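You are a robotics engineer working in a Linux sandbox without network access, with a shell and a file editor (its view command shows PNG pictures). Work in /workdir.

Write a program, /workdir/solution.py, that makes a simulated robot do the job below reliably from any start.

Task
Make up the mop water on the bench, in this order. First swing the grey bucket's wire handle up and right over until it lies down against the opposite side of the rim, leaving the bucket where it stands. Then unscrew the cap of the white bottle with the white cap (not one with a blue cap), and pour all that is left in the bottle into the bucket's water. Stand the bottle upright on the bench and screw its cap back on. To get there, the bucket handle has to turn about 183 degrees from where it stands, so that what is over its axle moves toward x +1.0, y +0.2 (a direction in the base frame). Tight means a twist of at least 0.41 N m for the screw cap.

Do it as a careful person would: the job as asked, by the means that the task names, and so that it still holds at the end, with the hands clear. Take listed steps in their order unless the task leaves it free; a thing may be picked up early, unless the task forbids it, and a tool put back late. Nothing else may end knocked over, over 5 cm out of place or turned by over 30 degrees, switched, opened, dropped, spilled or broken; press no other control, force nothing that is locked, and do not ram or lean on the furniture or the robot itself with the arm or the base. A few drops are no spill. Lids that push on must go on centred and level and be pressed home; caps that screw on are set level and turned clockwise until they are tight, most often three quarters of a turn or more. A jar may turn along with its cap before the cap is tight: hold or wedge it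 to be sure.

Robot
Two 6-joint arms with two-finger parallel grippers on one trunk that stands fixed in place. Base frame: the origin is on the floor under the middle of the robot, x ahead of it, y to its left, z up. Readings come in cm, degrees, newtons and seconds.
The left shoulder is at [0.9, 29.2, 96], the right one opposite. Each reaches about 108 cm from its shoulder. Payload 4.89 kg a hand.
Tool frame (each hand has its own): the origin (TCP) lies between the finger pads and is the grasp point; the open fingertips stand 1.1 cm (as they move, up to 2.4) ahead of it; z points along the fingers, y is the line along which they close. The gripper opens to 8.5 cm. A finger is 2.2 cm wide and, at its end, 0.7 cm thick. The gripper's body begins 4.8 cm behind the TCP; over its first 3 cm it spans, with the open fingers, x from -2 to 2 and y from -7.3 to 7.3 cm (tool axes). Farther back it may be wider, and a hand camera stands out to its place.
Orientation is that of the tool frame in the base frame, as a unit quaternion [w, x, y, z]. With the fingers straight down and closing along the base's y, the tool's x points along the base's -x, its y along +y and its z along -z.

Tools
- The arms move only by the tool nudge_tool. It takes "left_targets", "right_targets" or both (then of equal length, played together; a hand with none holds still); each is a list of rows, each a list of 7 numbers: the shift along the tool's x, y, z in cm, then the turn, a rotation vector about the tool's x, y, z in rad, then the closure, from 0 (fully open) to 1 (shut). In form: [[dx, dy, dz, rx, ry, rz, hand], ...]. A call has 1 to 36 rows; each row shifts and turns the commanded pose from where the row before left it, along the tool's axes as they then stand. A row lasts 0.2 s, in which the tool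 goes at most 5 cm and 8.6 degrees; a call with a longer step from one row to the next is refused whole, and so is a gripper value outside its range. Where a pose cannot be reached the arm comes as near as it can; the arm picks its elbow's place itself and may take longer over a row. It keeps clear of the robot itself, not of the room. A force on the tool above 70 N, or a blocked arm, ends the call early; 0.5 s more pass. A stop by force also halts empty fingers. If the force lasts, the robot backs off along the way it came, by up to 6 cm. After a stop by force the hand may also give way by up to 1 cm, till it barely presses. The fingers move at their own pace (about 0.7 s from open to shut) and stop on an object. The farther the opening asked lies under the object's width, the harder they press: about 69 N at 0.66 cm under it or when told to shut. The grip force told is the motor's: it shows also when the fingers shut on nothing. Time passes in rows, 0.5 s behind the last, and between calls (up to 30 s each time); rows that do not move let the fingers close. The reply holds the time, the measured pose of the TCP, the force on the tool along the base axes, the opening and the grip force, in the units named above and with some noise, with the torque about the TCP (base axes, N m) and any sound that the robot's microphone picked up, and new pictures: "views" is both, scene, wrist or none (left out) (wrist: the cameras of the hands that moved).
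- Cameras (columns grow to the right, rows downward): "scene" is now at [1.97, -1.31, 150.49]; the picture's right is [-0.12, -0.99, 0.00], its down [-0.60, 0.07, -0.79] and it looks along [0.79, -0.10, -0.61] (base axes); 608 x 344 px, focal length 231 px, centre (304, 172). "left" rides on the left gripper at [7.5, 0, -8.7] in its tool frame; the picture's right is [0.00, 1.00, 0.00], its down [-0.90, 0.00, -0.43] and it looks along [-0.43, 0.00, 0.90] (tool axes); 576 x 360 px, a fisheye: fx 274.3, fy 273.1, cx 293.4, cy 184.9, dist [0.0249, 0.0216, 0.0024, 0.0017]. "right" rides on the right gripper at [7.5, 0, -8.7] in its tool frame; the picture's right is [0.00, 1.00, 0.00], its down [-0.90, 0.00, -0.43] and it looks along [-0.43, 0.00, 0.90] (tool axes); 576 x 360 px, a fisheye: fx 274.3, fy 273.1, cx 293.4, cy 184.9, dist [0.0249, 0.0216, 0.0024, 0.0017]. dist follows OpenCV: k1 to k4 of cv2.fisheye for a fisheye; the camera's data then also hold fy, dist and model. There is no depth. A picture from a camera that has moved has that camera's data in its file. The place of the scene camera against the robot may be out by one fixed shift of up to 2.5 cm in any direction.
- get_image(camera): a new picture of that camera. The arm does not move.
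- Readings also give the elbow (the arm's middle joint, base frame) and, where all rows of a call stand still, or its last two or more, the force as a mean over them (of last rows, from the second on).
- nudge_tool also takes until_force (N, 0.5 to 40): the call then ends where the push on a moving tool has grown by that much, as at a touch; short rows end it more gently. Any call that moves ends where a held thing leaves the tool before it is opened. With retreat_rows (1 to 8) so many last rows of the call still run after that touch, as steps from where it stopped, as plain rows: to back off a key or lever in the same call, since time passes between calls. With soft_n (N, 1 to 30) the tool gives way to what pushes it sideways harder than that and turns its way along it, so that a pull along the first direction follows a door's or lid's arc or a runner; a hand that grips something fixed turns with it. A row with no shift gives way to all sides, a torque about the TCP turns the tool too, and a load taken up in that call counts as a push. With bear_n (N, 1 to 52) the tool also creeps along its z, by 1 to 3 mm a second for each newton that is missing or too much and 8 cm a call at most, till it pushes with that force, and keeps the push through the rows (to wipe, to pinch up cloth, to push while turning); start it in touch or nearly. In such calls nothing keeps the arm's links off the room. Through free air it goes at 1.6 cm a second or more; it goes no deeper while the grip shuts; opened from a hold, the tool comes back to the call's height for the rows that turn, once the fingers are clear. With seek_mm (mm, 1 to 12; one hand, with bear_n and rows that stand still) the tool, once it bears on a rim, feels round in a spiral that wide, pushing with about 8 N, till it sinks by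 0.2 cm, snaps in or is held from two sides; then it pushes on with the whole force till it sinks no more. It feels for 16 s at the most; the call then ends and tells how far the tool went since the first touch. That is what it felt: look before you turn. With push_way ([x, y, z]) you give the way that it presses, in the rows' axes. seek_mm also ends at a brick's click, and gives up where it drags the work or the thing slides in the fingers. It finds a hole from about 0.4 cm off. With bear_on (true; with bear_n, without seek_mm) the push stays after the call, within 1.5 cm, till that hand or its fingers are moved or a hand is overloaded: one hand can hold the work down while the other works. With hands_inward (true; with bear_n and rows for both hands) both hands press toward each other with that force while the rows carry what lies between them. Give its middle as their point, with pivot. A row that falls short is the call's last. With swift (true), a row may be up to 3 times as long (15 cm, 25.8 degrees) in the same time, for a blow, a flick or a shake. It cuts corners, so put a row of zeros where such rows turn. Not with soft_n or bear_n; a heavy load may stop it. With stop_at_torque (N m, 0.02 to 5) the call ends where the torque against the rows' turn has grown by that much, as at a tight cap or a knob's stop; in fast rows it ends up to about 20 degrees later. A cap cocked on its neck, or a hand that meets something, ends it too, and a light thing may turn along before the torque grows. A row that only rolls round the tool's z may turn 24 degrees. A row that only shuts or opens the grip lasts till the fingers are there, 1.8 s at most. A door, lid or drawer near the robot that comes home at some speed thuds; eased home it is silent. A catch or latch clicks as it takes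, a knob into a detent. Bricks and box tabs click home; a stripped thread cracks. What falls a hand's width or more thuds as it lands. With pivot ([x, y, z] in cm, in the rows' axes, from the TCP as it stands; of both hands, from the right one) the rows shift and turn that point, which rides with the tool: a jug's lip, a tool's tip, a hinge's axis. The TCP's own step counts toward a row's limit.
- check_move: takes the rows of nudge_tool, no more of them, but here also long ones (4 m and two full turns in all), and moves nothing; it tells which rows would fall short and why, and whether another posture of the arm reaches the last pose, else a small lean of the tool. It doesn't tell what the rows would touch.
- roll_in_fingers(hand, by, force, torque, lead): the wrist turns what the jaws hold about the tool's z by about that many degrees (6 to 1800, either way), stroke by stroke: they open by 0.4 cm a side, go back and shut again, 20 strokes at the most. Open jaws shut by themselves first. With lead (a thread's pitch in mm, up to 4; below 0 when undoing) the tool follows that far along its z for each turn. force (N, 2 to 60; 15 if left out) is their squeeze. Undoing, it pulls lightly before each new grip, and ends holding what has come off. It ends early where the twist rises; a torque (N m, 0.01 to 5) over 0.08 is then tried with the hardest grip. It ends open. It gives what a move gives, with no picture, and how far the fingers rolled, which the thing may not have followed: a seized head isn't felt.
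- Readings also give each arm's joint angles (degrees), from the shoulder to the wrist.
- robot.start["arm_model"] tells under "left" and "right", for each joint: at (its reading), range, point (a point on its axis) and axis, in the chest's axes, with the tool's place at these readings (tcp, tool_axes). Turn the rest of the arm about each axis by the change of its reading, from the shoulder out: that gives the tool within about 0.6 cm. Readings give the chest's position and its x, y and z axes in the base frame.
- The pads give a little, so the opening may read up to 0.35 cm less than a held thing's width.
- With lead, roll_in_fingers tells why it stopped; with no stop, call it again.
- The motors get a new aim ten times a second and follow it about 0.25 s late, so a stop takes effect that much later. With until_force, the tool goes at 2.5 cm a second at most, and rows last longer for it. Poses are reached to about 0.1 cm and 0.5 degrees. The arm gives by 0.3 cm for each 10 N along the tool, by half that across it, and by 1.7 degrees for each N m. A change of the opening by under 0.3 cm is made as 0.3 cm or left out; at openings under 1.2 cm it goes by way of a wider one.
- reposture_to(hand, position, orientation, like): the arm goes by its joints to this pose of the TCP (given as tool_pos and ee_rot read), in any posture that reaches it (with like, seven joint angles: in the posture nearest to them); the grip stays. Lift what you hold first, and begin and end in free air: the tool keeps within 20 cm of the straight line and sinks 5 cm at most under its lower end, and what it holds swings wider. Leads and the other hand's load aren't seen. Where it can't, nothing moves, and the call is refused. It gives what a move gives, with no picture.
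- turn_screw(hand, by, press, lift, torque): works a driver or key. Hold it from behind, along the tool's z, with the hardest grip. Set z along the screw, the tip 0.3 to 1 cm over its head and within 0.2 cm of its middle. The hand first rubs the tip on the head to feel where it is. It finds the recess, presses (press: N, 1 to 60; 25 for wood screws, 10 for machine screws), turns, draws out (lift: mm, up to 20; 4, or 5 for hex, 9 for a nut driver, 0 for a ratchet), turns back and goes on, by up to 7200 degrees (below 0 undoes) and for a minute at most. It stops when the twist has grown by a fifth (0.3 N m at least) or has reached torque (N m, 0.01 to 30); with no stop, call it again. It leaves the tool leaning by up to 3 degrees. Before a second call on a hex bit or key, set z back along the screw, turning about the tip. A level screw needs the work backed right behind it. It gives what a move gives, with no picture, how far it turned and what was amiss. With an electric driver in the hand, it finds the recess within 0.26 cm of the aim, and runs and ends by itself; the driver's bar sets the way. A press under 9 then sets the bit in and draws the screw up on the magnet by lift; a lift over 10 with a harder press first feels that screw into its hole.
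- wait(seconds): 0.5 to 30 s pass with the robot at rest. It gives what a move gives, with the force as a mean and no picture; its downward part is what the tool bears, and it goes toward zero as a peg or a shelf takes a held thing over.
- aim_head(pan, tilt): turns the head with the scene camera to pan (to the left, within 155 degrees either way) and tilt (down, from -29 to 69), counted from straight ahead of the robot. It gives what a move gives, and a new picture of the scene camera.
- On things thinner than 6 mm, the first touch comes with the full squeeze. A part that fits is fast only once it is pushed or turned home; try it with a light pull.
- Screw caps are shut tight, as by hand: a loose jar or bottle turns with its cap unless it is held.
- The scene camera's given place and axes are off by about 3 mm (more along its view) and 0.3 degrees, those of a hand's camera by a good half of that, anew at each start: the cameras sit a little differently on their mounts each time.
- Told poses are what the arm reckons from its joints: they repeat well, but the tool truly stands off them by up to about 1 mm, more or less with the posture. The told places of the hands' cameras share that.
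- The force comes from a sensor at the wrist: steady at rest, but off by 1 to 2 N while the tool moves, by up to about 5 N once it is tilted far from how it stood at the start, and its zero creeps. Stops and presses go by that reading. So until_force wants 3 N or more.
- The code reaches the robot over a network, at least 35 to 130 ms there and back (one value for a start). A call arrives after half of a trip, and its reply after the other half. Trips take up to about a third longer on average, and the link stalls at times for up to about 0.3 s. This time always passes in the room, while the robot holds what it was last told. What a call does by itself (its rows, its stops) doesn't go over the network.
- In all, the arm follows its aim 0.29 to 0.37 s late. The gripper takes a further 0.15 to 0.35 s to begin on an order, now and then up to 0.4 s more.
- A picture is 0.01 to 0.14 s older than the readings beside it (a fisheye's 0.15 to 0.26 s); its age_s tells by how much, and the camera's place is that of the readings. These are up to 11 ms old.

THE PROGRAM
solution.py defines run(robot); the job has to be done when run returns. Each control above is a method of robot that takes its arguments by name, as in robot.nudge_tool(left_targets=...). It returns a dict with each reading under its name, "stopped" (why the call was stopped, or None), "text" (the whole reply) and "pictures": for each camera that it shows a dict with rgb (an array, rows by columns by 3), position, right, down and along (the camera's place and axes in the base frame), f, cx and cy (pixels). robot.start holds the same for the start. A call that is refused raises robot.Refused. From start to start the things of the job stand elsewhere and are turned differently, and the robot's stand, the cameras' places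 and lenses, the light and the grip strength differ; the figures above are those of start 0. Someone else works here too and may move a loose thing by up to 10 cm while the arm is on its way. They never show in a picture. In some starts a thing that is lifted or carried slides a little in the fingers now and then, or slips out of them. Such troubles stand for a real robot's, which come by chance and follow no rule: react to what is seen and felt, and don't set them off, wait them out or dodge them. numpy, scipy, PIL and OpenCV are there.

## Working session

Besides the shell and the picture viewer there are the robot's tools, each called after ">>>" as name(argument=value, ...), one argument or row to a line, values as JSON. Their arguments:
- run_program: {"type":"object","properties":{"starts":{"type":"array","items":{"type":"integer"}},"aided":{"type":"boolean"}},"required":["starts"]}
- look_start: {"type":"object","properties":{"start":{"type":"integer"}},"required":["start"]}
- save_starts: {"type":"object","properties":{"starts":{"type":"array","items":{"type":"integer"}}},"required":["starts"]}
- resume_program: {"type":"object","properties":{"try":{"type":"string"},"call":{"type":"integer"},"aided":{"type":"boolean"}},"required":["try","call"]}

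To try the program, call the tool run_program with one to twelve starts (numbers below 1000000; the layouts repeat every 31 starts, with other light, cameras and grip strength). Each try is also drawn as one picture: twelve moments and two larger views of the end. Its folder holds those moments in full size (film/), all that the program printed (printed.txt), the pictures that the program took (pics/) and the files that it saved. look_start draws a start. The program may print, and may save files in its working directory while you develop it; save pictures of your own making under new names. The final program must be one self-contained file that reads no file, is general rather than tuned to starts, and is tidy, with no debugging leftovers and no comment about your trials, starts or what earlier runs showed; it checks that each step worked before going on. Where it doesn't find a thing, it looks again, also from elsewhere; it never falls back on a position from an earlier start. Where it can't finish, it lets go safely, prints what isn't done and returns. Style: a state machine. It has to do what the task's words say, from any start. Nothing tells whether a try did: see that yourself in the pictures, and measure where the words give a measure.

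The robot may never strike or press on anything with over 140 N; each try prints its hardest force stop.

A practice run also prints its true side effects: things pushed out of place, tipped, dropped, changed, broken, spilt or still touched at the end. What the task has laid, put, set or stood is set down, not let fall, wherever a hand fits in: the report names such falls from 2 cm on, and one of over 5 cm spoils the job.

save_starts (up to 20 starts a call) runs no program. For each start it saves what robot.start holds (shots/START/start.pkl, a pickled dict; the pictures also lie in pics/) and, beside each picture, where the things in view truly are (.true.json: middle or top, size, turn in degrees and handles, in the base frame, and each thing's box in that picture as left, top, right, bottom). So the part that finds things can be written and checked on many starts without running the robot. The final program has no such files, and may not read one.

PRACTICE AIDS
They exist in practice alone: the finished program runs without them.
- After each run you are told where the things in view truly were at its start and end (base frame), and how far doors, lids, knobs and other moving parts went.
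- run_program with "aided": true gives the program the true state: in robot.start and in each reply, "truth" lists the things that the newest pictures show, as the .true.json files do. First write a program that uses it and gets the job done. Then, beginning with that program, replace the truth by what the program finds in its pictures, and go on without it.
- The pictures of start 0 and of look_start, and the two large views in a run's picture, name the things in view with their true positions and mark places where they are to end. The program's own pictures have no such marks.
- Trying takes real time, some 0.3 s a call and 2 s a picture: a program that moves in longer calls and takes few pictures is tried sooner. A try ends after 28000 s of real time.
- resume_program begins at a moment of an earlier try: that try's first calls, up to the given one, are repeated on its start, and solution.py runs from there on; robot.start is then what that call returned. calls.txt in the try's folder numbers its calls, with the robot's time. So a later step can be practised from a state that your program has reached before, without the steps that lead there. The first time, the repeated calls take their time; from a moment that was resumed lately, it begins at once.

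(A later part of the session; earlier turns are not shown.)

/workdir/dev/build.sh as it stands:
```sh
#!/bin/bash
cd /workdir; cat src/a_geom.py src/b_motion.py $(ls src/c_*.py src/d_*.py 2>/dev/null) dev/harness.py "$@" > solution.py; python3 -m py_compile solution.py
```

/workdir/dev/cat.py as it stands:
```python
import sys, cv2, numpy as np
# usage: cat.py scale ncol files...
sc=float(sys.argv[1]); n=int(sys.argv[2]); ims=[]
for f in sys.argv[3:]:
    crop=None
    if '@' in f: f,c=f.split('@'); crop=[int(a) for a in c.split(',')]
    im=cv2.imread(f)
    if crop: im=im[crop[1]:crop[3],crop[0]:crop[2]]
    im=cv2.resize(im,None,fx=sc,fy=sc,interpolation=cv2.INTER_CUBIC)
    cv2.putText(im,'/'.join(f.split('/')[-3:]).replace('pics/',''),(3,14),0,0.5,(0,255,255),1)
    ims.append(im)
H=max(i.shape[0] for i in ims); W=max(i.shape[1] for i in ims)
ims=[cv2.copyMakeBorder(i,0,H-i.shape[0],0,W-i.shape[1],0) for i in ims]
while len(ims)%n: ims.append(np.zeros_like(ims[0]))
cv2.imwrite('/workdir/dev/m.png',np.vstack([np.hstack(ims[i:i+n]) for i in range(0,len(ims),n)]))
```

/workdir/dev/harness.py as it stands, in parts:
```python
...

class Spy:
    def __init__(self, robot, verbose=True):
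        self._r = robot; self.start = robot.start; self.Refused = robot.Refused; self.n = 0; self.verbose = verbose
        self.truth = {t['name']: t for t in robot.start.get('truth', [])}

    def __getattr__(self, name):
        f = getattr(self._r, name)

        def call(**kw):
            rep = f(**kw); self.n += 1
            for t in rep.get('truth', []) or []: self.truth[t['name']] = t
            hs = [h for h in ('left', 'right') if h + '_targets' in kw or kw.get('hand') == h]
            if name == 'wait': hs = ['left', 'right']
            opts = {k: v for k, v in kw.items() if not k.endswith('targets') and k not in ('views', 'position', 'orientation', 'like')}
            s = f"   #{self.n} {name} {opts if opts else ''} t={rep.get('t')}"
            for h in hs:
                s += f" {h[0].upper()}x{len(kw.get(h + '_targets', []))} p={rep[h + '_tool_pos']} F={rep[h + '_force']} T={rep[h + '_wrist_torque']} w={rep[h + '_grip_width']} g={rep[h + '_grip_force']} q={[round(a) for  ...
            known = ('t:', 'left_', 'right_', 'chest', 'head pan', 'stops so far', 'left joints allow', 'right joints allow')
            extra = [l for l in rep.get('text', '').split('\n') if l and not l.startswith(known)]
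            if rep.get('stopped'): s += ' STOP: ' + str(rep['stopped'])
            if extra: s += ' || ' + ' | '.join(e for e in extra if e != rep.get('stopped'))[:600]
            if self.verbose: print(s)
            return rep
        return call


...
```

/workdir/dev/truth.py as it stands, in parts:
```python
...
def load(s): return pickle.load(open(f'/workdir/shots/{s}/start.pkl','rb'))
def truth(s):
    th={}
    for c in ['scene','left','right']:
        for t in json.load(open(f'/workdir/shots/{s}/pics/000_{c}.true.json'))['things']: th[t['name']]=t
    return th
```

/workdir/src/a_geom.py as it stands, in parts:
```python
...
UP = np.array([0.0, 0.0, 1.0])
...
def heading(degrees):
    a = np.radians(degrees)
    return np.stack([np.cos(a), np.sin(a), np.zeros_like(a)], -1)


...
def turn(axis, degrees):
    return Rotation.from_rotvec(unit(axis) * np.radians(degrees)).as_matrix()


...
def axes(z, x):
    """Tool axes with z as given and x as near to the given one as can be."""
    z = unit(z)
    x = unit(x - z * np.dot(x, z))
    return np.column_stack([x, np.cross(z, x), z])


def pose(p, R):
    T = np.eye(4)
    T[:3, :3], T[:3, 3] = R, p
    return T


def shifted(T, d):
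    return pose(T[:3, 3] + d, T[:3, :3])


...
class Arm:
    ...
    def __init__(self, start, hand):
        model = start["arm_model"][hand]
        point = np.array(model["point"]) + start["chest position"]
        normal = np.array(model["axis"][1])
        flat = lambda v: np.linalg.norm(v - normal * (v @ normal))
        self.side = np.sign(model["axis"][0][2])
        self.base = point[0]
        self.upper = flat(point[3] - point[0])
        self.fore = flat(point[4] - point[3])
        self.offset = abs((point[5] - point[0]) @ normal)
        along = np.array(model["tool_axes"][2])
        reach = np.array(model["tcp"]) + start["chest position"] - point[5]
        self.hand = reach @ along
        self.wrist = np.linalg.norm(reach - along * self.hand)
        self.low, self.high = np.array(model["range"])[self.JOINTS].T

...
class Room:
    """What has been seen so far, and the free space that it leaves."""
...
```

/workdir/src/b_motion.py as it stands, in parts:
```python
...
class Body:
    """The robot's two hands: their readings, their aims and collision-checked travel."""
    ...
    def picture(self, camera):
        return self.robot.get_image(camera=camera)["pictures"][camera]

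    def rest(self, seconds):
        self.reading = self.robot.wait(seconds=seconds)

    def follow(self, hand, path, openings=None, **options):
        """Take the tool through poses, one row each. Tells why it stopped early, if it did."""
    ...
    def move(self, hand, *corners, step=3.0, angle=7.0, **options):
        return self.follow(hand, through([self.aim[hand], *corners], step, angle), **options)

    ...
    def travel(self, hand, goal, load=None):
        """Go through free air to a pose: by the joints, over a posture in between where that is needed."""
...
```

```bash
cd /workdir; grep -v get_image runs/006_start1/printed.txt | head -42 | cut -c1-260; P=runs/006_start1/pics; python3 dev/cat.py 1 3 $(ls $P/*_right.png | tail -n +2)
```

```text
   #1 nudge_tool  t=2.3 Lx8 p=[35.02, 44.99, 135.05] F=[0.5, -0.7, 0.3] T=[0.11, 0.05, 0.0] w=8.51 g=0.1 q=[-33, -21, 0, 74, 53, 90, -33]
like [ -1.51 -15.07  76.42 -59.75 -78.97  -6.58]
   #2 reposture_to {'hand': 'right'} t=6.5 Rx0 p=[45.02, -24.98, 134.98] F=[1.7, 3.4, -0.7] T=[-0.18, -0.02, -0.39] w=8.51 g=0.0 q=[-1, -15, 0, 76, -60, -79, -6]
flipped [67.4, -20.1, 96.6] -167.0 0 cap [67.4, -20.1, 106.6] -167.0 0 {}
   #5 nudge_tool  t=8.9 Rx8 p=[59.56, -21.86, 114.06] F=[2.0, 2.9, -0.4] T=[-0.2, 0.07, -0.27] w=8.51 g=0.1 q=[4, 4, 0, 88, -36, -83, -6]
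above [67.4, -20.1, 96.6] -167.0 0 cap [67.4, -20.1, 106.6] -167.0 0 {}
   #7 nudge_tool  t=11.6 Rx9 p=[53.79, -23.22, 97.09] F=[0.4, 4.0, -2.1] T=[0.16, -0.41, -0.6] w=8.51 g=0.0 q=[0, 1, 0, 142, 53, -77, 0]
pre [67.4, -20.1, 96.6] -167.0 0 cap [67.4, -20.1, 106.6] -167.0 0 {}
   #9 nudge_tool  t=13.2 Rx4 p=[61.59, -21.34, 97.04] F=[0.3, 3.6, -2.0] T=[0.14, -0.4, -0.56] w=8.51 g=0.1 q=[3, 11, 0, 130, 52, -80, 0]
near [67.4, -20.1, 96.6] -167.0 0 cap [67.4, -20.1, 106.6] -167.0 0 {}
   #11 nudge_tool  t=14.8 Rx4 p=[67.46, -20.03, 97.01] F=[-0.1, 3.8, -1.8] T=[0.13, -0.37, -0.58] w=8.51 g=0.0 q=[5, 18, 0, 121, 49, -82, 0]
around [67.4, -20.1, 96.6] -167.0 0 cap [67.4, -20.1, 106.6] -167.0 0 {}
   #13 nudge_tool  t=17.0 Rx1 p=[67.44, -20.06, 97.04] F=[-0.1, 3.4, -1.9] T=[0.15, -0.4, -0.55] w=6.72 g=60.0 q=[5, 18, 0, 121, 49, -82, 0]
   #14 wait {'seconds': 1} t=18.5 Lx0 p=[34.96, 45.0, 135.02] F=[0.5, -0.4, 0.5] T=[0.08, 0.02, -0.02] w=8.51 g=0.1 q=[-33, -21, 0, 74, 53, 90, -33] Rx0 p=[67.44, -20.06, 97.04] F=[0.1, 3.5, -1.8] T=[0.15, -0.38, -0.57] w=6.72 g=59.9 q=[5, 18, 0, 121, 49, -82,
held [67.4, -20.1, 96.6] -167.0 0 cap [67.4, -20.1, 106.6] -167.0 0 {}
   #16 nudge_tool  t=19.9 Rx3 p=[67.44, -20.07, 100.06] F=[0.3, 3.8, -3.8] T=[0.15, -0.39, -0.58] w=6.72 g=60.3 q=[5, 15, 0, 119, 44, -82, 0]
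   #17 wait {'seconds': 1} t=21.5 Lx0 p=[34.97, 45.0, 135.01] F=[0.4, -0.5, 0.4] T=[0.08, 0.02, -0.03] w=8.51 g=0.0 q=[-33, -21, 0, 74, 53, 90, -33] Rx0 p=[67.43, -20.07, 100.04] F=[0.2, 4.1, -4.0] T=[0.17, -0.42, -0.62] w=6.72 g=60.4 q=[5, 15, 0, 119, 44, -82
lifted [67.4, -20.1, 99.6] -167.0 0 cap [67.4, -20.1, 109.6] -167.0 0 {}
   #19 nudge_tool  t=23.6 Rx7 p=[56.02, -15.94, 100.04] F=[2.0, 4.4, -4.3] T=[0.25, -0.42, -0.45] w=6.72 g=60.1 q=[1, 3, 0, 133, 47, -61, 0]
   #20 nudge_tool {'until_force': 4} t=26.7 Rx12 p=[56.12, -15.96, 97.03] F=[2.2, 5.1, -2.0] T=[0.28, -0.38, -0.52] w=6.72 g=60.6 q=[1, 8, 0, 135, 53, -61, 0] STOP: stopped in row 12 (right hand): the force on the tool changed by as much as was asked; the comm
   #21 wait {'seconds': 1} t=28.3 Lx0 p=[34.96, 45.0, 135.01] F=[0.4, -0.3, 0.4] T=[0.06, 0.02, -0.01] w=8.51 g=0.0 q=[-33, -21, 0, 74, 53, 90, -33] Rx0 p=[56.01, -15.96, 97.05] F=[2.4, 4.5, -1.9] T=[0.21, -0.37, -0.47] w=6.72 g=60.2 q=[1, 8, 0, 135, 53, -61, 
   #22 nudge_tool  t=29.6 Rx1 p=[56.01, -15.96, 97.05] F=[1.7, 4.8, -2.2] T=[0.22, -0.39, -0.51] w=7.59 g=0.1 q=[1, 8, 0, 135, 53, -61, 0]
   #23 nudge_tool  t=30.5 Rx1 p=[55.91, -15.97, 97.04] F=[1.9, 4.9, -2.1] T=[0.21, -0.38, -0.54] w=7.59 g=0.0 q=[1, 7, 0, 135, 52, -61, 0]
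   #24 nudge_tool  t=32.6 Rx1 p=[55.9, -15.99, 97.07] F=[1.8, 4.6, -2.0] T=[0.23, -0.37, -0.53] w=6.72 g=59.8 q=[1, 7, 0, 135, 52, -61, 0]
   #25 wait {'seconds': 1} t=34.2 Lx0 p=[34.96, 45.0, 135.02] F=[0.4, -0.3, 0.2] T=[0.05, 0.02, -0.02] w=8.51 g=0.1 q=[-33, -21, 0, 74, 53, 90, -33] Rx0 p=[55.9, -15.99, 97.07] F=[1.8, 4.4, -2.2] T=[0.24, -0.38, -0.5] w=6.72 g=59.7 q=[1, 7, 0, 135, 52, -61, 0]
set [56.0, -15.9, 96.6] -150.0 0 cap [56.0, -15.9, 106.6] -150.0 0 {}
   #28 nudge_tool  t=35.8 Lx1 p=[34.96, 45.0, 135.02] F=[0.5, -0.5, 0.4] T=[0.09, 0.05, -0.02] w=5.52 g=0.2 q=[-33, -21, 0, 74, 53, 90, -33]
   #29 nudge_tool  t=41.5 Lx25 p=[55.92, -15.89, 116.13] F=[0.2, 0.1, 0.4] T=[0.02, 0.03, -0.02] w=5.52 g=0.1 q=[39, 42, 0, 30, 71, 90, -6]
over cap [56.0, -15.9, 96.6] -150.0 0 cap [56.0, -15.9, 106.6] -150.0 0 {}
   #33 nudge_tool  t=44.1 Lx8 p=[55.91, -15.91, 108.1] F=[0.6, 0.0, 0.4] T=[0.02, 0.06, 0.02] w=5.52 g=0.1 q=[39, 38, 0, 48, 86, 90, -6]
round cap [56.0, -15.9, 96.6] -150.0 0 cap [56.0, -15.9, 106.6] -150.0 0 {}
   #36 nudge_tool  t=46.0 Lx1 p=[55.92, -15.89, 108.13] F=[1.7, 0.8, 1.0] T=[0.08, 0.05, 0.03] w=3.36 g=60.4 q=[39, 38, 0, 48, 86, 90, -6]
   #37 wait {'seconds': 1} t=47.5 Lx0 p=[55.92, -15.89, 108.13] F=[1.6, 1.0, 1.0] T=[0.07, 0.03, 0.03] w=3.36 g=60.8 q=[39, 38, 0, 48, 86, 90, -6] Rx0 p=[55.88, -16.01, 97.06] F=[0.7, 4.0, -2.3] T=[0.33, -0.44, -0.53] w=6.72 g=60.6 q=[1, 7, 0, 135, 52, -61, 0]
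cap held [56.0, -15.9, 96.6] -150.0 0 cap [56.0, -15.9, 106.6] -150.0 0 {}
   #39 roll_in_fingers {'hand': 'left', 'by': -720, 'force': 50, 'lead': -3} t=81.4 Lx0 p=[56.05, -15.96, 108.96] F=[0.7, 0.1, -0.3] T=[0.02, 0.07, -0.04] w=3.36 g=60.3 q=[39, 38, 0, 46, 85, 90, 157] STOP: it has come off its thread and is still held || finger
t: 81.4
left_tool_pos: [56.05, -15.96, 108.96]
left_ee_rot: [0.0, 0.856, -0.516, 0.001]
left_force: [0.7, 0.1, -0.3]
left_wrist_torque: [0.02, 0.07, -0.04]
left_grip_width: 3.36
left_grip_force: 60.3
```

View /workdir/dev/m.png

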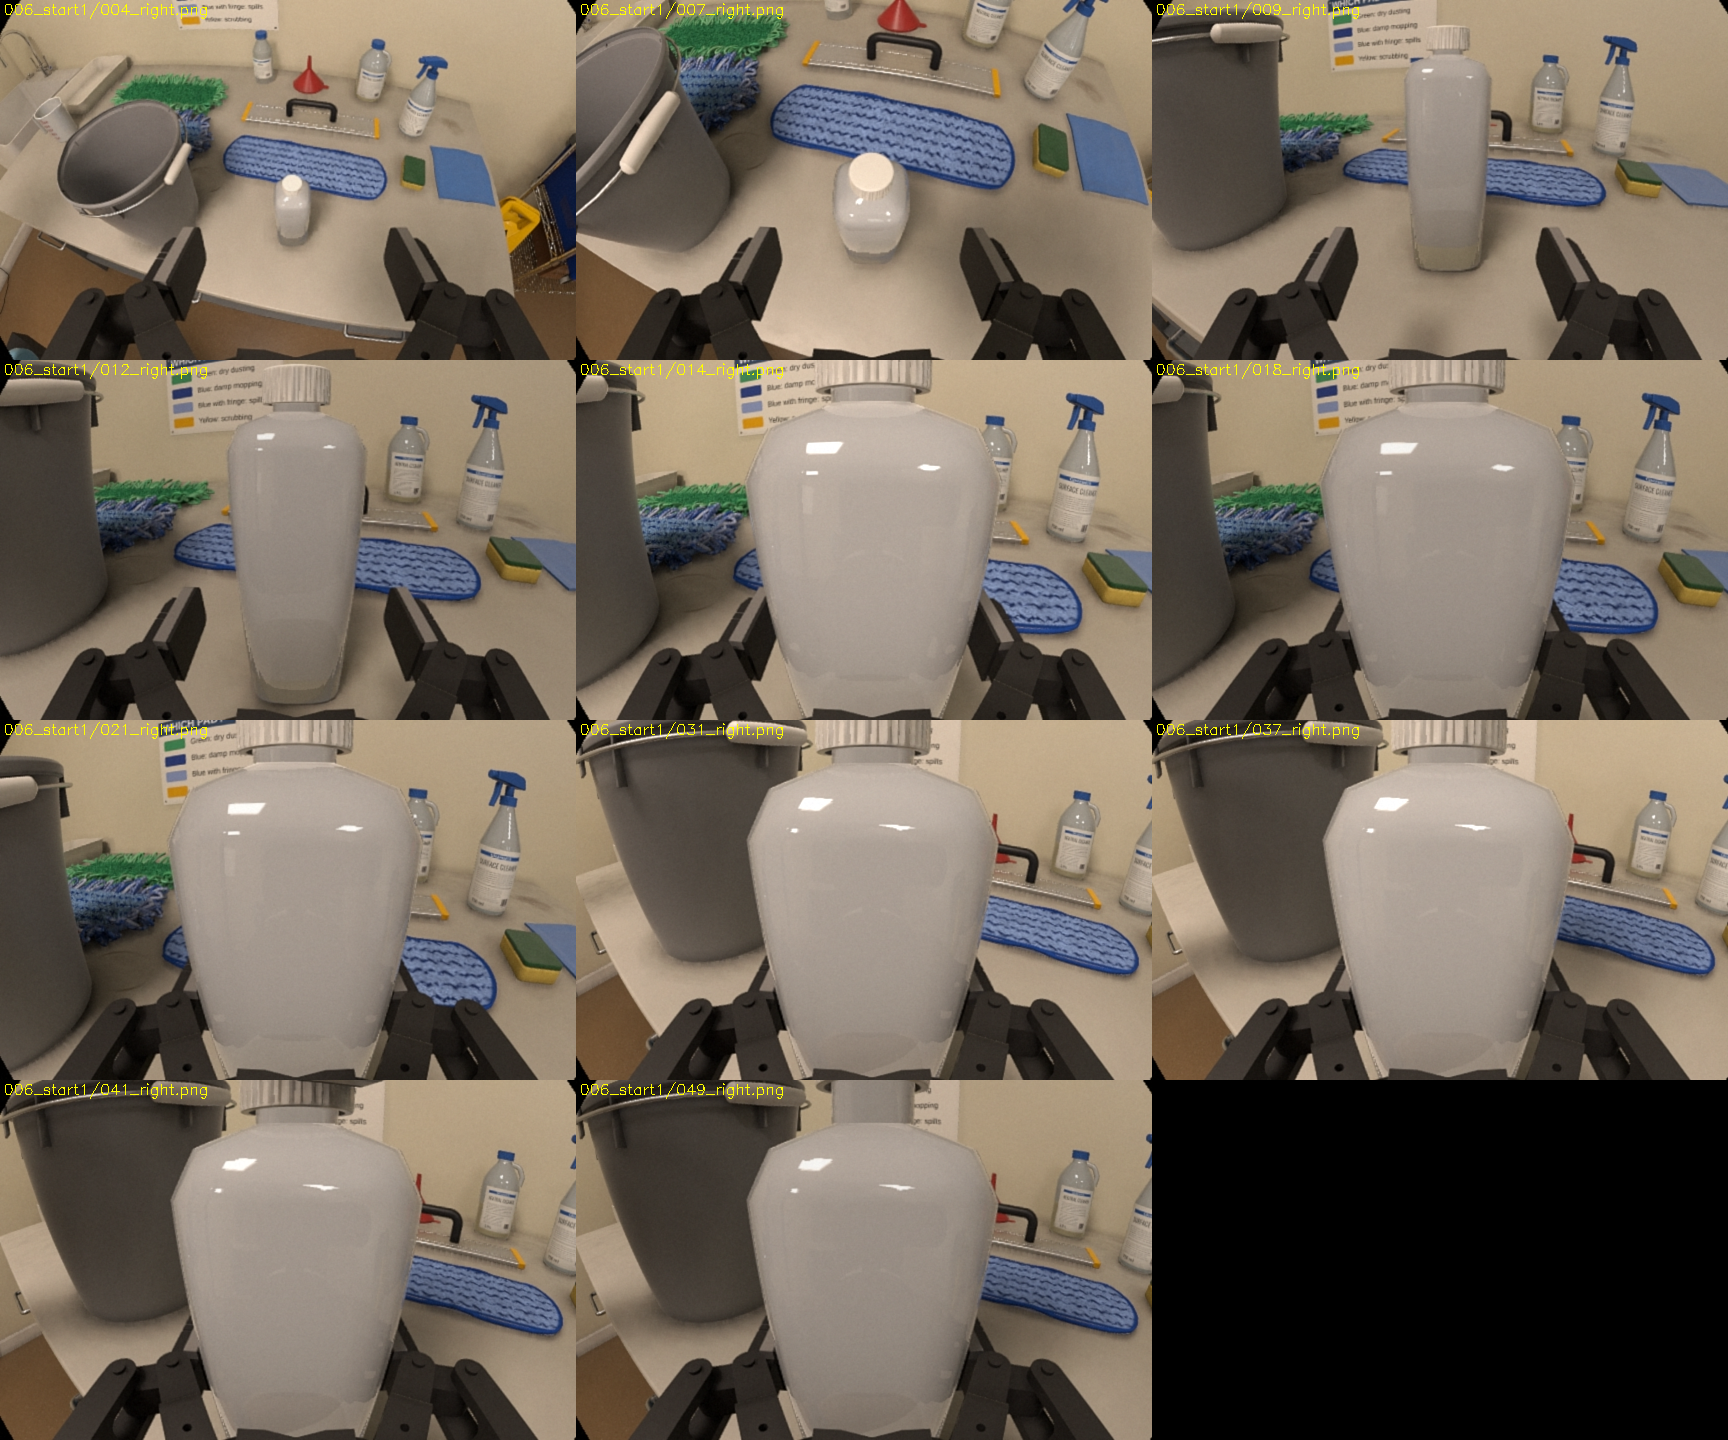

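```bash
cd /workdir; P=runs/006_start1/pics; python3 dev/cat.py 1.5 2 $(ls $P/*_left.png | tail -n +2) $(ls $P/*_scene.png | tail -n 2); cat runs/006_start1/calls.txt | tail -8
```

```text
35 44.2 s get_image
36 46.0 s nudge_tool
37 47.5 s wait
38 47.6 s get_image
39 81.4 s roll_in_fingers
40 81.5 s get_image
41 81.6 s get_image
42 81.6 s get_image
```

View /workdir/dev/m.png

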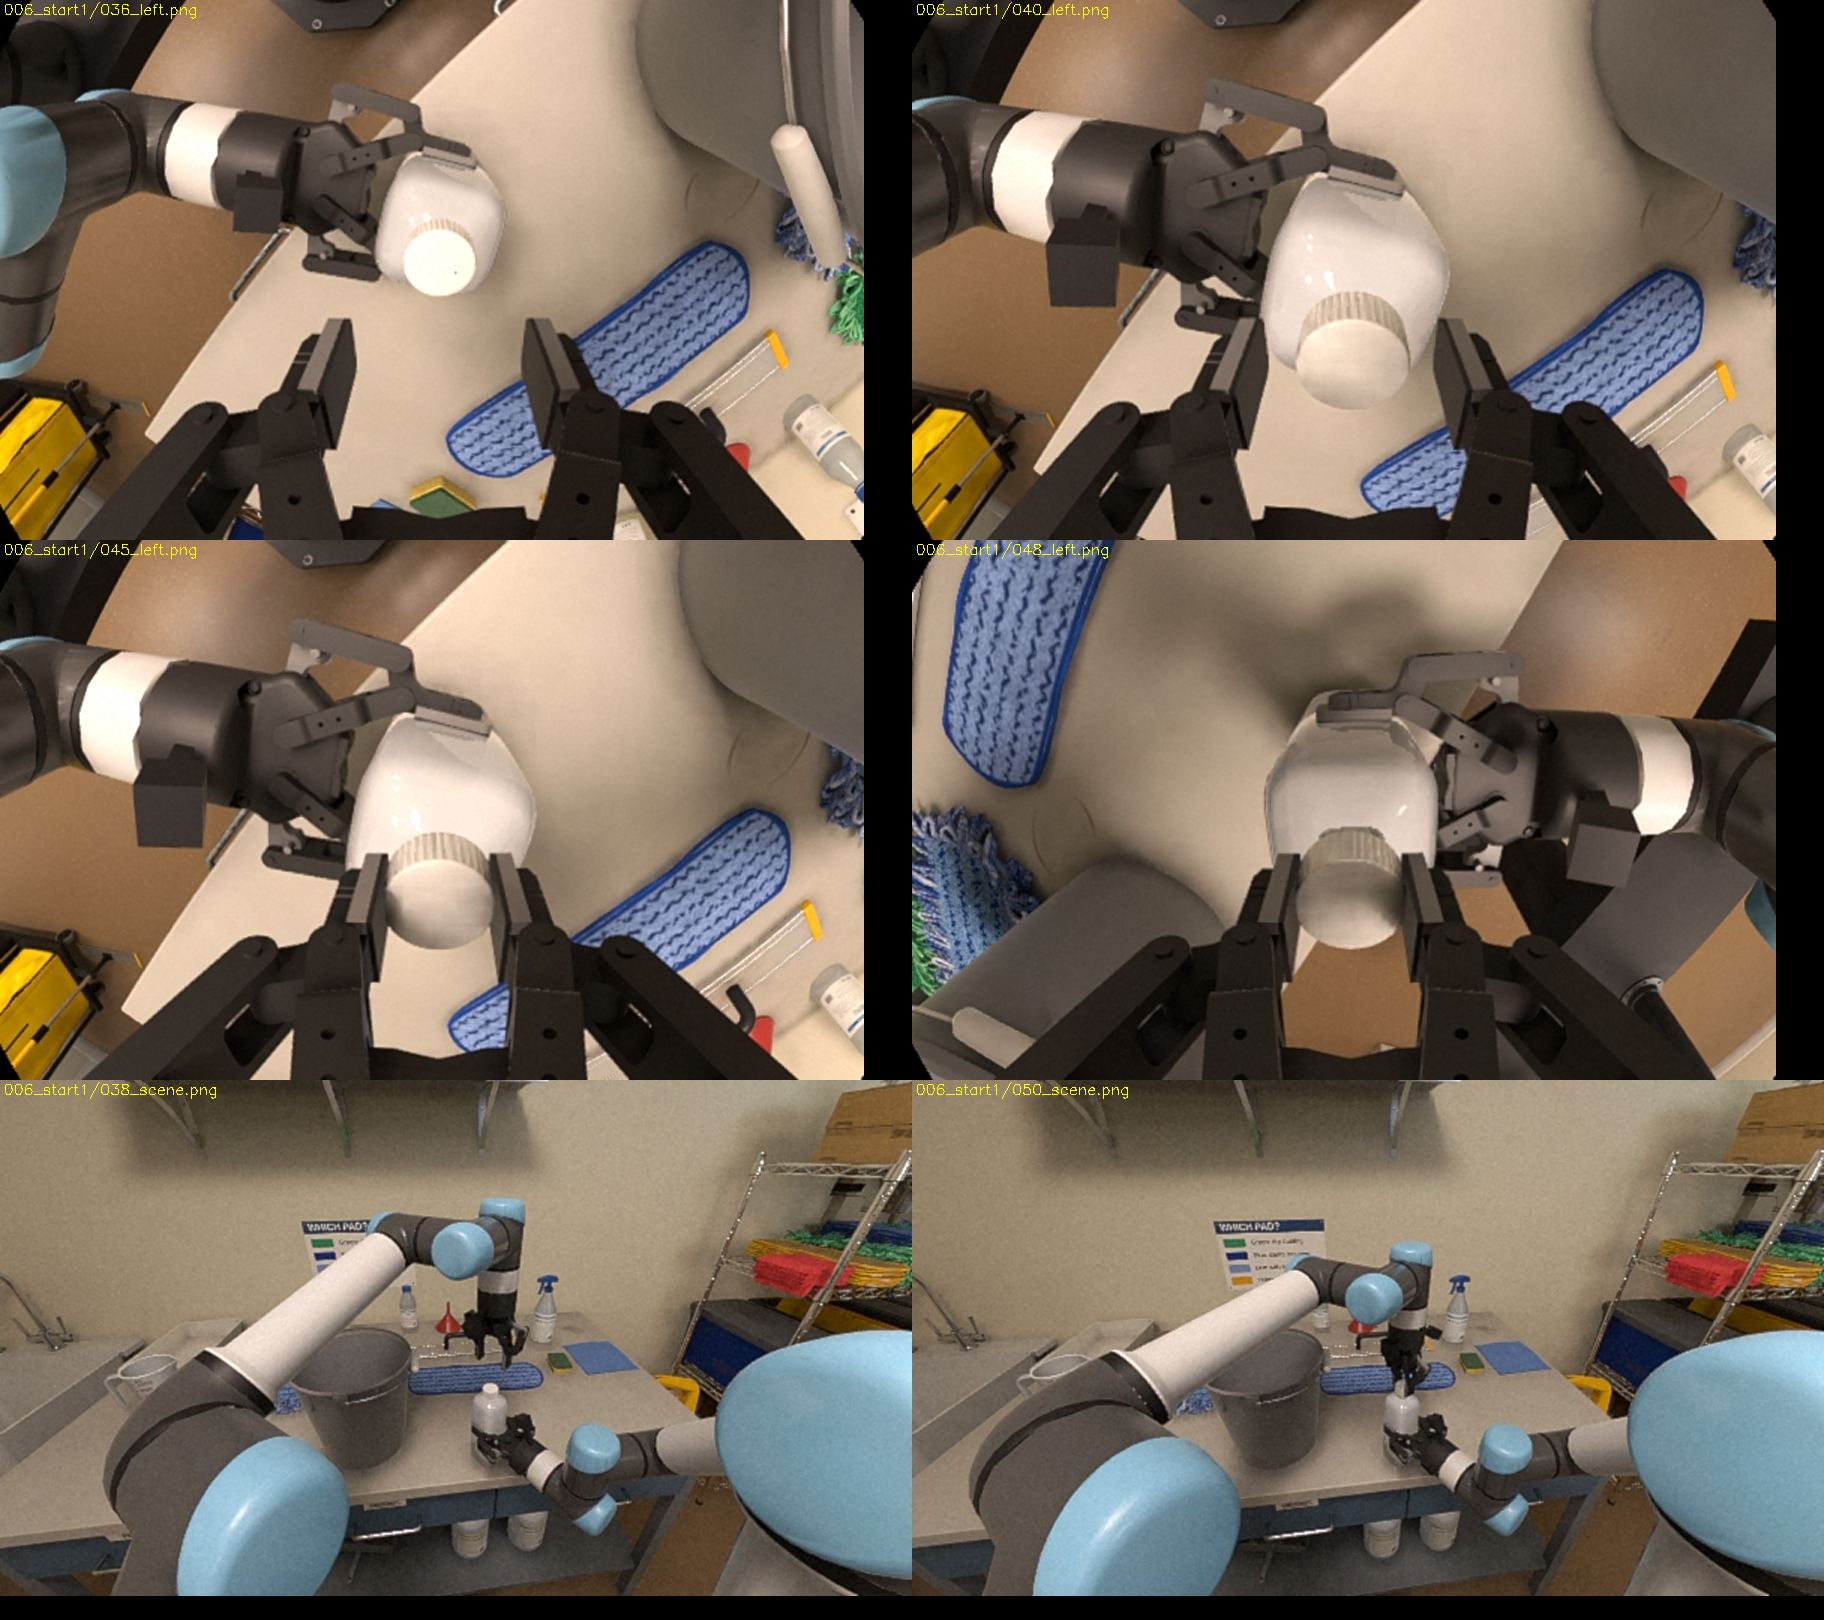

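```bash
cd /workdir; python3 - <<'E'
import pickle
d=pickle.load(open('shots/1/start.pkl','rb'))
s=open('dev/harness.py').read()
s=s.replace("        self.truth = {","        if 'arm_model' not in self.start: self.start = dict(self.start, arm_model=_MODEL); print('(model added)', list(self.start))\n        self.truth = {")
s=s.replace("class Spy:","_MODEL = %r\n\n\nclass Spy:"%d['arm_model'])
open('dev/harness.py','w').write(s)
E
cat > dev/e4.py <<'E'
def hold(foot,head,height=11.0):
    return pose(foot+height*UP,axes(heading(head),UP))
def run(robot):
    robot=Spy(robot); room=Room(); room.top=86.; room.edge=47.4; room.bucket=np.array([66,15,86.]); room.bottle=np.array([56,-16,86.])
    b=Body(robot,room); b.opening={'left':0,'right':0}
    def see(tag,*cams):
        for c in cams: b.picture(c)
        o=robot.truth.get('neutral cleaner bottle',{}); c=robot.truth.get('screw cap',{})
        print(tag,o.get('centre'),o.get('yaw'),o.get('tilt'),'cap',c.get('centre'),c.get('yaw'),c.get('tilt'), {k:v for k,v in o.items() if k not in('name','centre','yaw','tilt','size','foot_top_z')})
    L0=b.aim['left'].copy(); W=b.aim['right'].copy()
    b.move('left',shifted(L0,3*UP),step=0.5); see('cap up 3','left','right')
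    b.move('left',shifted(L0,8*UP),step=1); see('cap up 8','left','right')
    L1=b.aim['left'].copy()
    b.move('left',shifted(L0,14*UP),step=2);
    P=pose([45,50,130],axes(-UP,-heading(180)))
    b.travel('left',P)
    b.move('right',shifted(W,3*UP),step=1); b.rest(1)
    def tilt(a):
        R=axes(heading(30),UP)@turn([0,0,1],-a)
        side=np.cross(UP,heading(30))
        out=np.interp(a,[0,45,90,180],[10,8,10,0]) if a<90 else 10.2*np.sin(np.radians(a))
        z=np.interp(a,[0,45,90,135,160],[126,125,122,123.5,125])
        return pose(np.array([66,15,z])-out*side-1*heading(30),R)
    b.move('right',shifted(W,29*UP),tilt(0),step=3); b.rest(1); see('at bucket','right','scene')
    a0=0
    for a in (45,70,85,95,110,130,155):
        b.follow('right',[tilt(x) for x in np.linspace(a0,a,int((a-a0)/4)+2)[1:]]); a0=a
        b.rest(1); b.rest(1); see(f'tilt {a}','right','scene')
    b.rest(3); b.rest(3); see('end','right')
    b.follow('right',[tilt(x) for x in np.linspace(155,0,26)[1:]]); b.rest(1); see('upright','right')
    b.move('right',shifted(W,29*UP),shifted(W,3*UP),step=3); b.rest(1)
    b.move('right',W,step=0.5); b.rest(1); see('back','right')
    b.travel('left',L1); see('over mouth','left','right')
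E
dev/build.sh dev/e4.py
```

```text
(no output)
```

>>> resume_program(
  try="006_start1",
  call=39,
  aided=true,
)

```text
start 1: the program ran to its end; ended at 167 s after 63 calls; force stops 0; side effects: flask neutral is still touched; flask neutral/cap is still touched; picture: runs/007_start1/film.png
truly, at the start (base frame, cm): bucket handle middle [66.0, 1.7, 109.8], turned to 93.0 degrees (shut 93.0, open -93.0); neutral cleaner bottle middle [67.4, -20.1, 96.6], turned -167.0 degrees; bucket middle [66.0, 15.0, 99.2], turned 0.0 degrees; screw cap middle [67.4, -20.1, 106.6], turned -167.0 degrees
truly, at the end (base frame, cm): bucket handle middle [66.0, 1.7, 109.8], turned to 93.0 degrees (shut 93.0, open -93.0); neutral cleaner bottle middle [55.9, -16.0, 96.6], turned -152.0 degrees; bucket middle [66.0, 15.0, 99.2], turned 0.0 degrees; pad bench top top [92.3, 10.0, 86.0], turned -90.0 degrees; screw cap middle [56.1, -15.9, 115.4], turned -164.0 degrees; damp mop pad middle [88.0, -19.0, 86.5], its own corners [[81.9, 0.9, 86.5], [80.6, -38.4, 86.5], [94.1, -38.9, 86.5], [95.4, 0.4, 86.5]], 100% lying open; brush drawer middle [69.0, 10.0, 71.9], slid to 0.0 (shut 0.0, open 40.0); glove drawer middle [69.0, -45.7, 71.9], slid to 0.0 (shut 0.0, open 40.0)
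truly, parts that move: bucket handle turns from 93 (shut) to -93 (open) degrees: 93 at the start, 93 to 93 on the way, 93 at the end; glove drawer slides from 0 (shut) to 400 (open) mm: 0 at the start, 0 to 0 on the way, 0 at the end; brush drawer slides from 0 (shut) to 400 (open) mm: 0 at the start, 0 to 0 on the way, 0 at the end
.5, 125.4] -148.0 155 cap [44.9, 49.9, 128.5] -102.0 0 {}
   #50 wait {'seconds': 3} t=141.2 Lx0 p=[44.91, 49.93, 130.05] F=[0.6, -0.3, -0.2] T=[0.05, 0.05, 0.01] w=3.36 g=60.7 q=[-31, -11, 0, 76, 65, 90, 149] Rx0 p=[67.32, 10.74, 124.73] F=[1.5, 4.5, -2.8] T=[0.22, -0.4, -0.49] w=6.67 g=56.7 q=[32, 23, 0, 68, 0, -92, -155]
   #51 wait {'seconds': 3} t=144.8 Lx0 p=[44.91, 49.92, 130.05] F=[0.9, -0.4, 0.0] T=[0.08, 0.1, 0.01] w=3.36 g=61.0 q=[-31, -11, 0, 76, 65, 90, 149] Rx0 p=[67.32, 10.74, 124.73] F=[1.5, 4.6, -2.9] T=[0.23, -0.41, -0.51] w=6.67 g=56.9 q=[32, 23, 0, 68, 0, -92, -155]
   #52 get_image {'camera': 'right'} t=None || taken
end [67.4, 10.5, 125.4] -148.0 155 cap [44.9, 49.9, 128.5] -102.0 0 {}
   #53 nudge_tool  t=150.6 Rx25 p=[70.15, 5.93, 126.06] F=[1.6, 4.9, -3.0] T=[0.24, -0.41, -0.55] w=6.67 g=56.9 q=[26, 21, 0, 68, 0, -86, 0]
   #54 wait {'seconds': 1} t=152.1 Lx0 p=[44.92, 49.92, 130.05] F=[0.7, -0.2, -0.2] T=[0.06, 0.07, 0.01] w=3.36 g=60.6 q=[-31, -11, 0, 76, 65, 90, 149] Rx0 p=[70.14, 5.91, 126.04] F=[1.6, 4.8, -3.1] T=[0.26, -0.43, -0.53] w=6.67 g=56.6 q=[26, 21, 0, 68, 0, -86, 0]
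   #55 get_image {'camera': 'right'} t=None || taken
upright [70.0, 5.9, 125.4] -152.0 1 cap [44.9, 49.9, 128.5] -102.0 0 {}
   #56 nudge_tool  t=156.5 Rx18 p=[55.87, -15.92, 100.1] F=[1.9, 4.7, -2.8] T=[0.21, -0.4, -0.48] w=6.67 g=56.5 q=[1, 3, 0, 134, 46, -61, 0]
   #57 wait {'seconds': 1} t=158.1 Lx0 p=[44.92, 49.92, 130.05] F=[0.6, -0.2, -0.2] T=[0.06, 0.08, 0.01] w=3.36 g=60.8 q=[-31, -11, 0, 76, 65, 90, 149] Rx0 p=[55.88, -15.93, 100.05] F=[1.9, 4.9, -2.5] T=[0.2, -0.37, -0.5] w=6.67 g=57.3 q=[1, 3, 0, 134, 46, -61, 0]
   #58 nudge_tool  t=160.0 Rx6 p=[55.96, -15.94, 97.29] F=[1.4, 5.4, 5.0] T=[0.18, -0.21, -0.52] w=6.67 g=57.1 q=[1, 7, 0, 135, 52, -61, 0]
   #59 wait {'seconds': 1} t=161.5 Lx0 p=[44.9, 49.93, 130.06] F=[0.8, 0.0, 0.2] T=[0.03, 0.12, 0.02] w=3.36 g=60.8 q=[-31, -11, 0, 76, 65, 90, 149] Rx0 p=[55.96, -15.94, 97.29] F=[1.3, 5.2, 5.6] T=[0.16, -0.17, -0.51] w=6.67 g=56.7 q=[1, 7, 0, 135, 52, -61, 0]
   #60 get_image {'camera': 'right'} t=None || taken
back [55.9, -16.0, 96.6] -152.0 1 cap [44.9, 50.0, 128.5] -102.0 0 {}
   #61 nudge_tool  t=167.1 Lx23 p=[56.05, -15.93, 117.0] F=[1.0, 0.2, 0.2] T=[0.0, 0.13, 0.0] w=3.36 g=60.7 q=[39, 42, 0, 27, 70, 90, 157]
   #62 get_image {'camera': 'left'} t=None || taken
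   #63 get_image {'camera': 'right'} t=None || taken
over mouth [55.9, -16.0, 96.6] -152.0 1 cap [56.1, -15.9, 115.4] -164.0 0 {}
```

```bash
cd /workdir; grep -v get_image runs/007_start1/printed.txt | sed -E 's/Lx0 [^R]*Rx0/Rx0/' | cut -c1-200 | head -58;  P=runs/007_start1/pics; ls $P/*.png | tr '\n' ' '; python3 dev/cat.py 1 3 $(ls $P/*_left.png | tail -n 3) $(ls $P/*_right.png | tail -n 14 | sed -n '1p;2p;3p;5p;6p;7p;9p;11p;13p') $(ls $P/*_scene.png | tail -n 5 | sed -n '1p;2p;5p')
```

```text
   #1 nudge_tool  t=83.3 Lx6 p=[56.04, -15.93, 112.01] F=[0.4, -0.1, -0.6] T=[0.05, 0.0, -0.02] w=3.36 g=60.8 q=[39, 39, 0, 40, 80, 90, 157]
cap up 3 [56.0, -16.0, 96.6] -150.0 0 cap [56.1, -15.9, 110.4] -164.0 0 {}
   #4 nudge_tool  t=85.2 Lx5 p=[56.07, -15.95, 116.91] F=[0.1, 0.1, -0.4] T=[0.0, -0.01, -0.02] w=3.36 g=60.7 q=[39, 42, 0, 27, 70, 90, 157]
cap up 8 [56.0, -16.0, 96.6] -150.0 0 cap [56.1, -15.9, 115.4] -164.0 0 {}
   #7 nudge_tool  t=86.7 Lx3 p=[55.99, -15.87, 121.11] F=[0.8, -0.1, 0.0] T=[0.04, 0.09, 0.01] w=3.36 g=60.4 q=[39, 52, 0, 1, 54, 90, 157] || left hand out of reach, approached as far as the arm can: 
   #8 nudge_tool  t=92.2 Lx24 p=[44.9, 49.94, 130.06] F=[0.5, -0.7, 0.2] T=[0.12, 0.06, 0.0] w=3.36 g=59.7 q=[-31, -11, 0, 76, 65, 90, 149]
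   #9 nudge_tool  t=93.5 Rx3 p=[55.9, -16.04, 100.05] F=[1.5, 4.8, -4.6] T=[0.26, -0.47, -0.56] w=6.72 g=59.4 q=[1, 3, 0, 134, 46, -61, 0]
   #10 wait {'seconds': 1} t=95.1 Rx0 p=[55.9, -16.04, 100.02] F=[1.5, 4.8, -4.5] T=[0.26, -0.46, -0.55] w=6.72 g=60.2 q=[1, 3, 0, 134, 46, -61, 0]
   #11 nudge_tool  t=99.4 Rx18 p=[70.09, 5.92, 125.96] F=[1.5, 4.3, -4.3] T=[0.25, -0.44, -0.49] w=6.67 g=59.4 q=[26, 21, 0, 68, 0, -86, 0]
   #12 wait {'seconds': 1} t=101.0 Rx0 p=[70.09, 5.89, 125.96] F=[1.4, 4.3, -4.0] T=[0.23, -0.4, -0.49] w=6.67 g=59.7 q=[26, 21, 0, 68, 0, -86, 0]
at bucket [70.0, 5.8, 125.3] -152.0 1 cap [44.9, 49.9, 128.5] -102.0 0 {}
   #15 nudge_tool  t=104.2 Rx12 p=[69.19, 7.68, 125.05] F=[1.5, 4.6, -4.1] T=[0.29, -0.39, -0.52] w=6.67 g=59.8 q=[28, 22, 0, 69, 1, -88, -45]
   #16 wait {'seconds': 1} t=105.8 Rx0 p=[69.19, 7.68, 125.05] F=[1.5, 4.6, -4.1] T=[0.29, -0.39, -0.53] w=6.67 g=59.3 q=[28, 22, 0, 69, 1, -88, -45]
   #17 wait {'seconds': 1} t=107.3 Rx0 p=[69.19, 7.68, 125.04] F=[1.6, 4.6, -4.1] T=[0.29, -0.39, -0.5] w=6.67 g=59.0 q=[28, 22, 0, 69, 1, -88, -45]
tilt 45 [69.3, 7.2, 124.6] -151.0 45 cap [44.9, 49.9, 128.5] -102.0 0 {}
   #20 nudge_tool  t=109.6 Rx7 p=[69.71, 6.66, 123.4] F=[1.6, 5.0, -3.8] T=[0.29, -0.34, -0.55] w=6.67 g=59.5 q=[27, 21, 0, 72, 3, -87, -70]
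   #21 wait {'seconds': 1} t=111.2 Rx0 p=[69.71, 6.67, 123.36] F=[1.5, 4.9, -3.8] T=[0.28, -0.34, -0.55] w=6.67 g=59.5 q=[27, 21, 0, 72, 3, -87, -70]
   #22 wait {'seconds': 1} t=112.7 Rx0 p=[69.71, 6.67, 123.36] F=[1.4, 4.8, -3.8] T=[0.28, -0.33, -0.54] w=6.67 g=59.6 q=[27, 21, 0, 72, 3, -87, -70]
tilt 70 [69.9, 6.1, 123.1] -150.0 70 cap [44.9, 49.9, 128.5] -102.0 0 {}
   #25 nudge_tool  t=114.4 Rx4 p=[69.99, 6.06, 122.34] F=[1.8, 5.3, -3.8] T=[0.25, -0.33, -0.57] w=6.67 g=59.4 q=[26, 21, 0, 73, 5, -86, -85]
   #26 wait {'seconds': 1} t=115.9 Rx0 p=[69.99, 6.07, 122.33] F=[1.6, 5.1, -3.9] T=[0.26, -0.35, -0.57] w=6.67 g=59.8 q=[26, 21, 0, 73, 5, -86, -85]
   #27 wait {'seconds': 1} t=117.5 Rx0 p=[69.99, 6.07, 122.33] F=[1.8, 5.2, -4.0] T=[0.27, -0.36, -0.57] w=6.67 g=59.1 q=[26, 21, 0, 73, 5, -86, -85]
tilt 85 [70.2, 5.4, 122.3] -149.0 85 cap [44.9, 49.9, 128.5] -102.0 0 {}
   #30 nudge_tool  t=119.0 Rx3 p=[70.23, 5.75, 122.2] F=[1.5, 4.9, -4.2] T=[0.22, -0.43, -0.54] w=6.67 g=59.7 q=[26, 21, 0, 74, 5, -86, -95]
   #31 wait {'seconds': 1} t=120.5 Rx0 p=[70.23, 5.74, 122.19] F=[1.4, 5.0, -4.3] T=[0.24, -0.43, -0.57] w=6.67 g=59.9 q=[26, 21, 0, 74, 5, -86, -95]
   #32 wait {'seconds': 1} t=122.1 Rx0 p=[70.23, 5.74, 122.19] F=[1.4, 4.9, -4.3] T=[0.24, -0.44, -0.55] w=6.67 g=59.7 q=[26, 21, 0, 74, 5, -86, -95]
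tilt 95 [70.5, 5.1, 122.3] -149.0 95 cap [44.9, 49.9, 128.5] -102.0 0 {}
   #35 nudge_tool  t=123.8 Rx4 p=[69.91, 6.28, 122.73] F=[1.5, 4.4, -4.0] T=[0.24, -0.46, -0.49] w=6.67 g=58.8 q=[26, 21, 0, 73, 4, -86, -110]
   #36 wait {'seconds': 1} t=125.3 Rx0 p=[69.91, 6.28, 122.72] F=[1.5, 4.6, -3.7] T=[0.25, -0.47, -0.52] w=6.67 g=58.1 q=[26, 21, 0, 73, 4, -86, -110]
   #37 wait {'seconds': 1} t=126.9 Rx0 p=[69.91, 6.28, 122.72] F=[1.6, 4.4, -3.7] T=[0.26, -0.48, -0.49] w=6.67 g=58.2 q=[26, 21, 0, 73, 4, -86, -110]
tilt 110 [70.1, 5.7, 123.0] -148.0 110 cap [44.9, 49.9, 128.5] -102.0 0 {}
   #40 nudge_tool  t=129.0 Rx6 p=[69.12, 7.79, 123.36] F=[2.2, 4.3, -3.3] T=[0.25, -0.45, -0.41] w=6.67 g=57.2 q=[28, 22, 0, 71, 3, -88, -130]
   #41 wait {'seconds': 1} t=130.5 Rx0 p=[69.13, 7.82, 123.36] F=[1.8, 4.3, -3.2] T=[0.25, -0.44, -0.44] w=6.67 g=57.2 q=[28, 22, 0, 71, 3, -88, -130]
   #42 wait {'seconds': 1} t=132.1 Rx0 p=[69.13, 7.82, 123.36] F=[1.8, 4.2, -3.3] T=[0.27, -0.46, -0.43] w=6.67 g=56.5 q=[28, 22, 0, 71, 3, -88, -130]
tilt 130 [69.3, 7.3, 123.8] -148.0 130 cap [44.9, 49.9, 128.5] -102.0 0 {}
   #45 nudge_tool  t=134.3 Rx7 p=[67.33, 10.76, 124.7] F=[1.6, 4.7, -3.0] T=[0.23, -0.42, -0.5] w=6.67 g=56.6 q=[32, 23, 0, 68, 0, -92, -155]
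   #46 wait {'seconds': 1} t=135.9 Rx0 p=[67.32, 10.74, 124.73] F=[1.4, 4.5, -2.8] T=[0.22, -0.4, -0.49] w=6.67 g=56.5 q=[32, 23, 0, 68, 0, -92, -155]
   #47 wait {'seconds': 1} t=137.5 Rx0 p=[67.32, 10.74, 124.73] F=[1.2, 4.7, -3.0] T=[0.23, -0.42, -0.54] w=6.67 g=57.3 q=[32, 23, 0, 68, 0, -92, -155]
tilt 155 [67.4, 10.5, 125.4] -148.0 155 cap [44.9, 49.9, 128.5] -102.0 0 {}
   #50 wait {'seconds': 3} t=141.2 Rx0 p=[67.32, 10.74, 124.73] F=[1.5, 4.5, -2.8] T=[0.22, -0.4, -0.49] w=6.67 g=56.7 q=[32, 23, 0, 68, 0, -92, -155]
   #51 wait {'seconds': 3} t=144.8 Rx0 p=[67.32, 10.74, 124.73] F=[1.5, 4.6, -2.9] T=[0.23, -0.41, -0.51] w=6.67 g=56.9 q=[32, 23, 0, 68, 0, -92, -155]
end [67.4, 10.5, 125.4] -148.0 155 cap [44.9, 49.9, 128.5] -102.0 0 {}
   #53 nudge_tool  t=150.6 Rx25 p=[70.15, 5.93, 126.06] F=[1.6, 4.9, -3.0] T=[0.24, -0.41, -0.55] w=6.67 g=56.9 q=[26, 21, 0, 68, 0, -86, 0]
   #54 wait {'seconds': 1} t=152.1 Rx0 p=[70.14, 5.91, 126.04] F=[1.6, 4.8, -3.1] T=[0.26, -0.43, -0.53] w=6.67 g=56.6 q=[26, 21, 0, 68, 0, -86, 0]
upright [70.0, 5.9, 125.4] -152.0 1 cap [44.9, 49.9, 128.5] -102.0 0 {}
   #56 nudge_tool  t=156.5 Rx18 p=[55.87, -15.92, 100.1] F=[1.9, 4.7, -2.8] T=[0.21, -0.4, -0.48] w=6.67 g=56.5 q=[1, 3, 0, 134, 46, -61, 0]
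   #57 wait {'seconds': 1} t=158.1 Rx0 p=[55.88, -15.93, 100.05] F=[1.9, 4.9, -2.5] T=[0.2, -0.37, -0.5] w=6.67 g=57.3 q=[1, 3, 0, 134, 46, -61, 0]
   #58 nudge_tool  t=160.0 Rx6 p=[55.96, -15.94, 97.29] F=[1.4, 5.4, 5.0] T=[0.18, -0.21, -0.52] w=6.67 g=57.1 q=[1, 7, 0, 135, 52, -61, 0]
   #59 wait {'seconds': 1} t=161.5 Rx0 p=[55.96, -15.94, 97.29] F=[1.3, 5.2, 5.6] T=[0.16, -0.17, -0.51] w=6.67 g=56.7 q=[1, 7, 0, 135, 52, -61, 0]
back [55.9, -16.0, 96.6] -152.0 1 cap [44.9, 50.0, 128.5] -102.0 0 {}
   #61 nudge_tool  t=167.1 Lx23 p=[56.05, -15.93, 117.0] F=[1.0, 0.2, 0.2] T=[0.0, 0.13, 0.0] w=3.36 g=60.7 q=[39, 42, 0, 27, 70, 90, 157]
over mouth [55.9, -16.0, 96.6] -152.0 1 cap [56.1, -15.9, 115.4] -164.0 0 {}
runs/007_start1/pics/051_left.png runs/007_start1/pics/052_right.png runs/007_start1/pics/054_left.png runs/007_start1/pics/055_right.png runs/007_start1/pics/065_right.png runs/007_start1/pics/066_scene.png runs/007_start1/pics/071_right.png runs/007_start1/pics/072_scene.png runs/007_start1/pics/076_right.png runs/007_start1/pics/077_scene.png runs/007_start1/pics/081_right.png runs/007_start1/pics/082_scene.png runs/007_start1/pics/086_right.png runs/007_start1/pics/087_scene.png runs/007_start1/pics/091_right.png runs/007_start1/pics/092_scene.png runs/007_start1/pics/096_right.png runs/007_start1/pics/097_scene.png runs/007_start1/pics/101_right.png runs/007_start1/pics/102_scene.png runs/007_start1/pics/105_right.png runs/007_start1/pics/109_right.png runs/007_start1/pics/115_right.png runs/007_start1/pics/117_left.png runs/007_start1/pics/118_right.png 
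```

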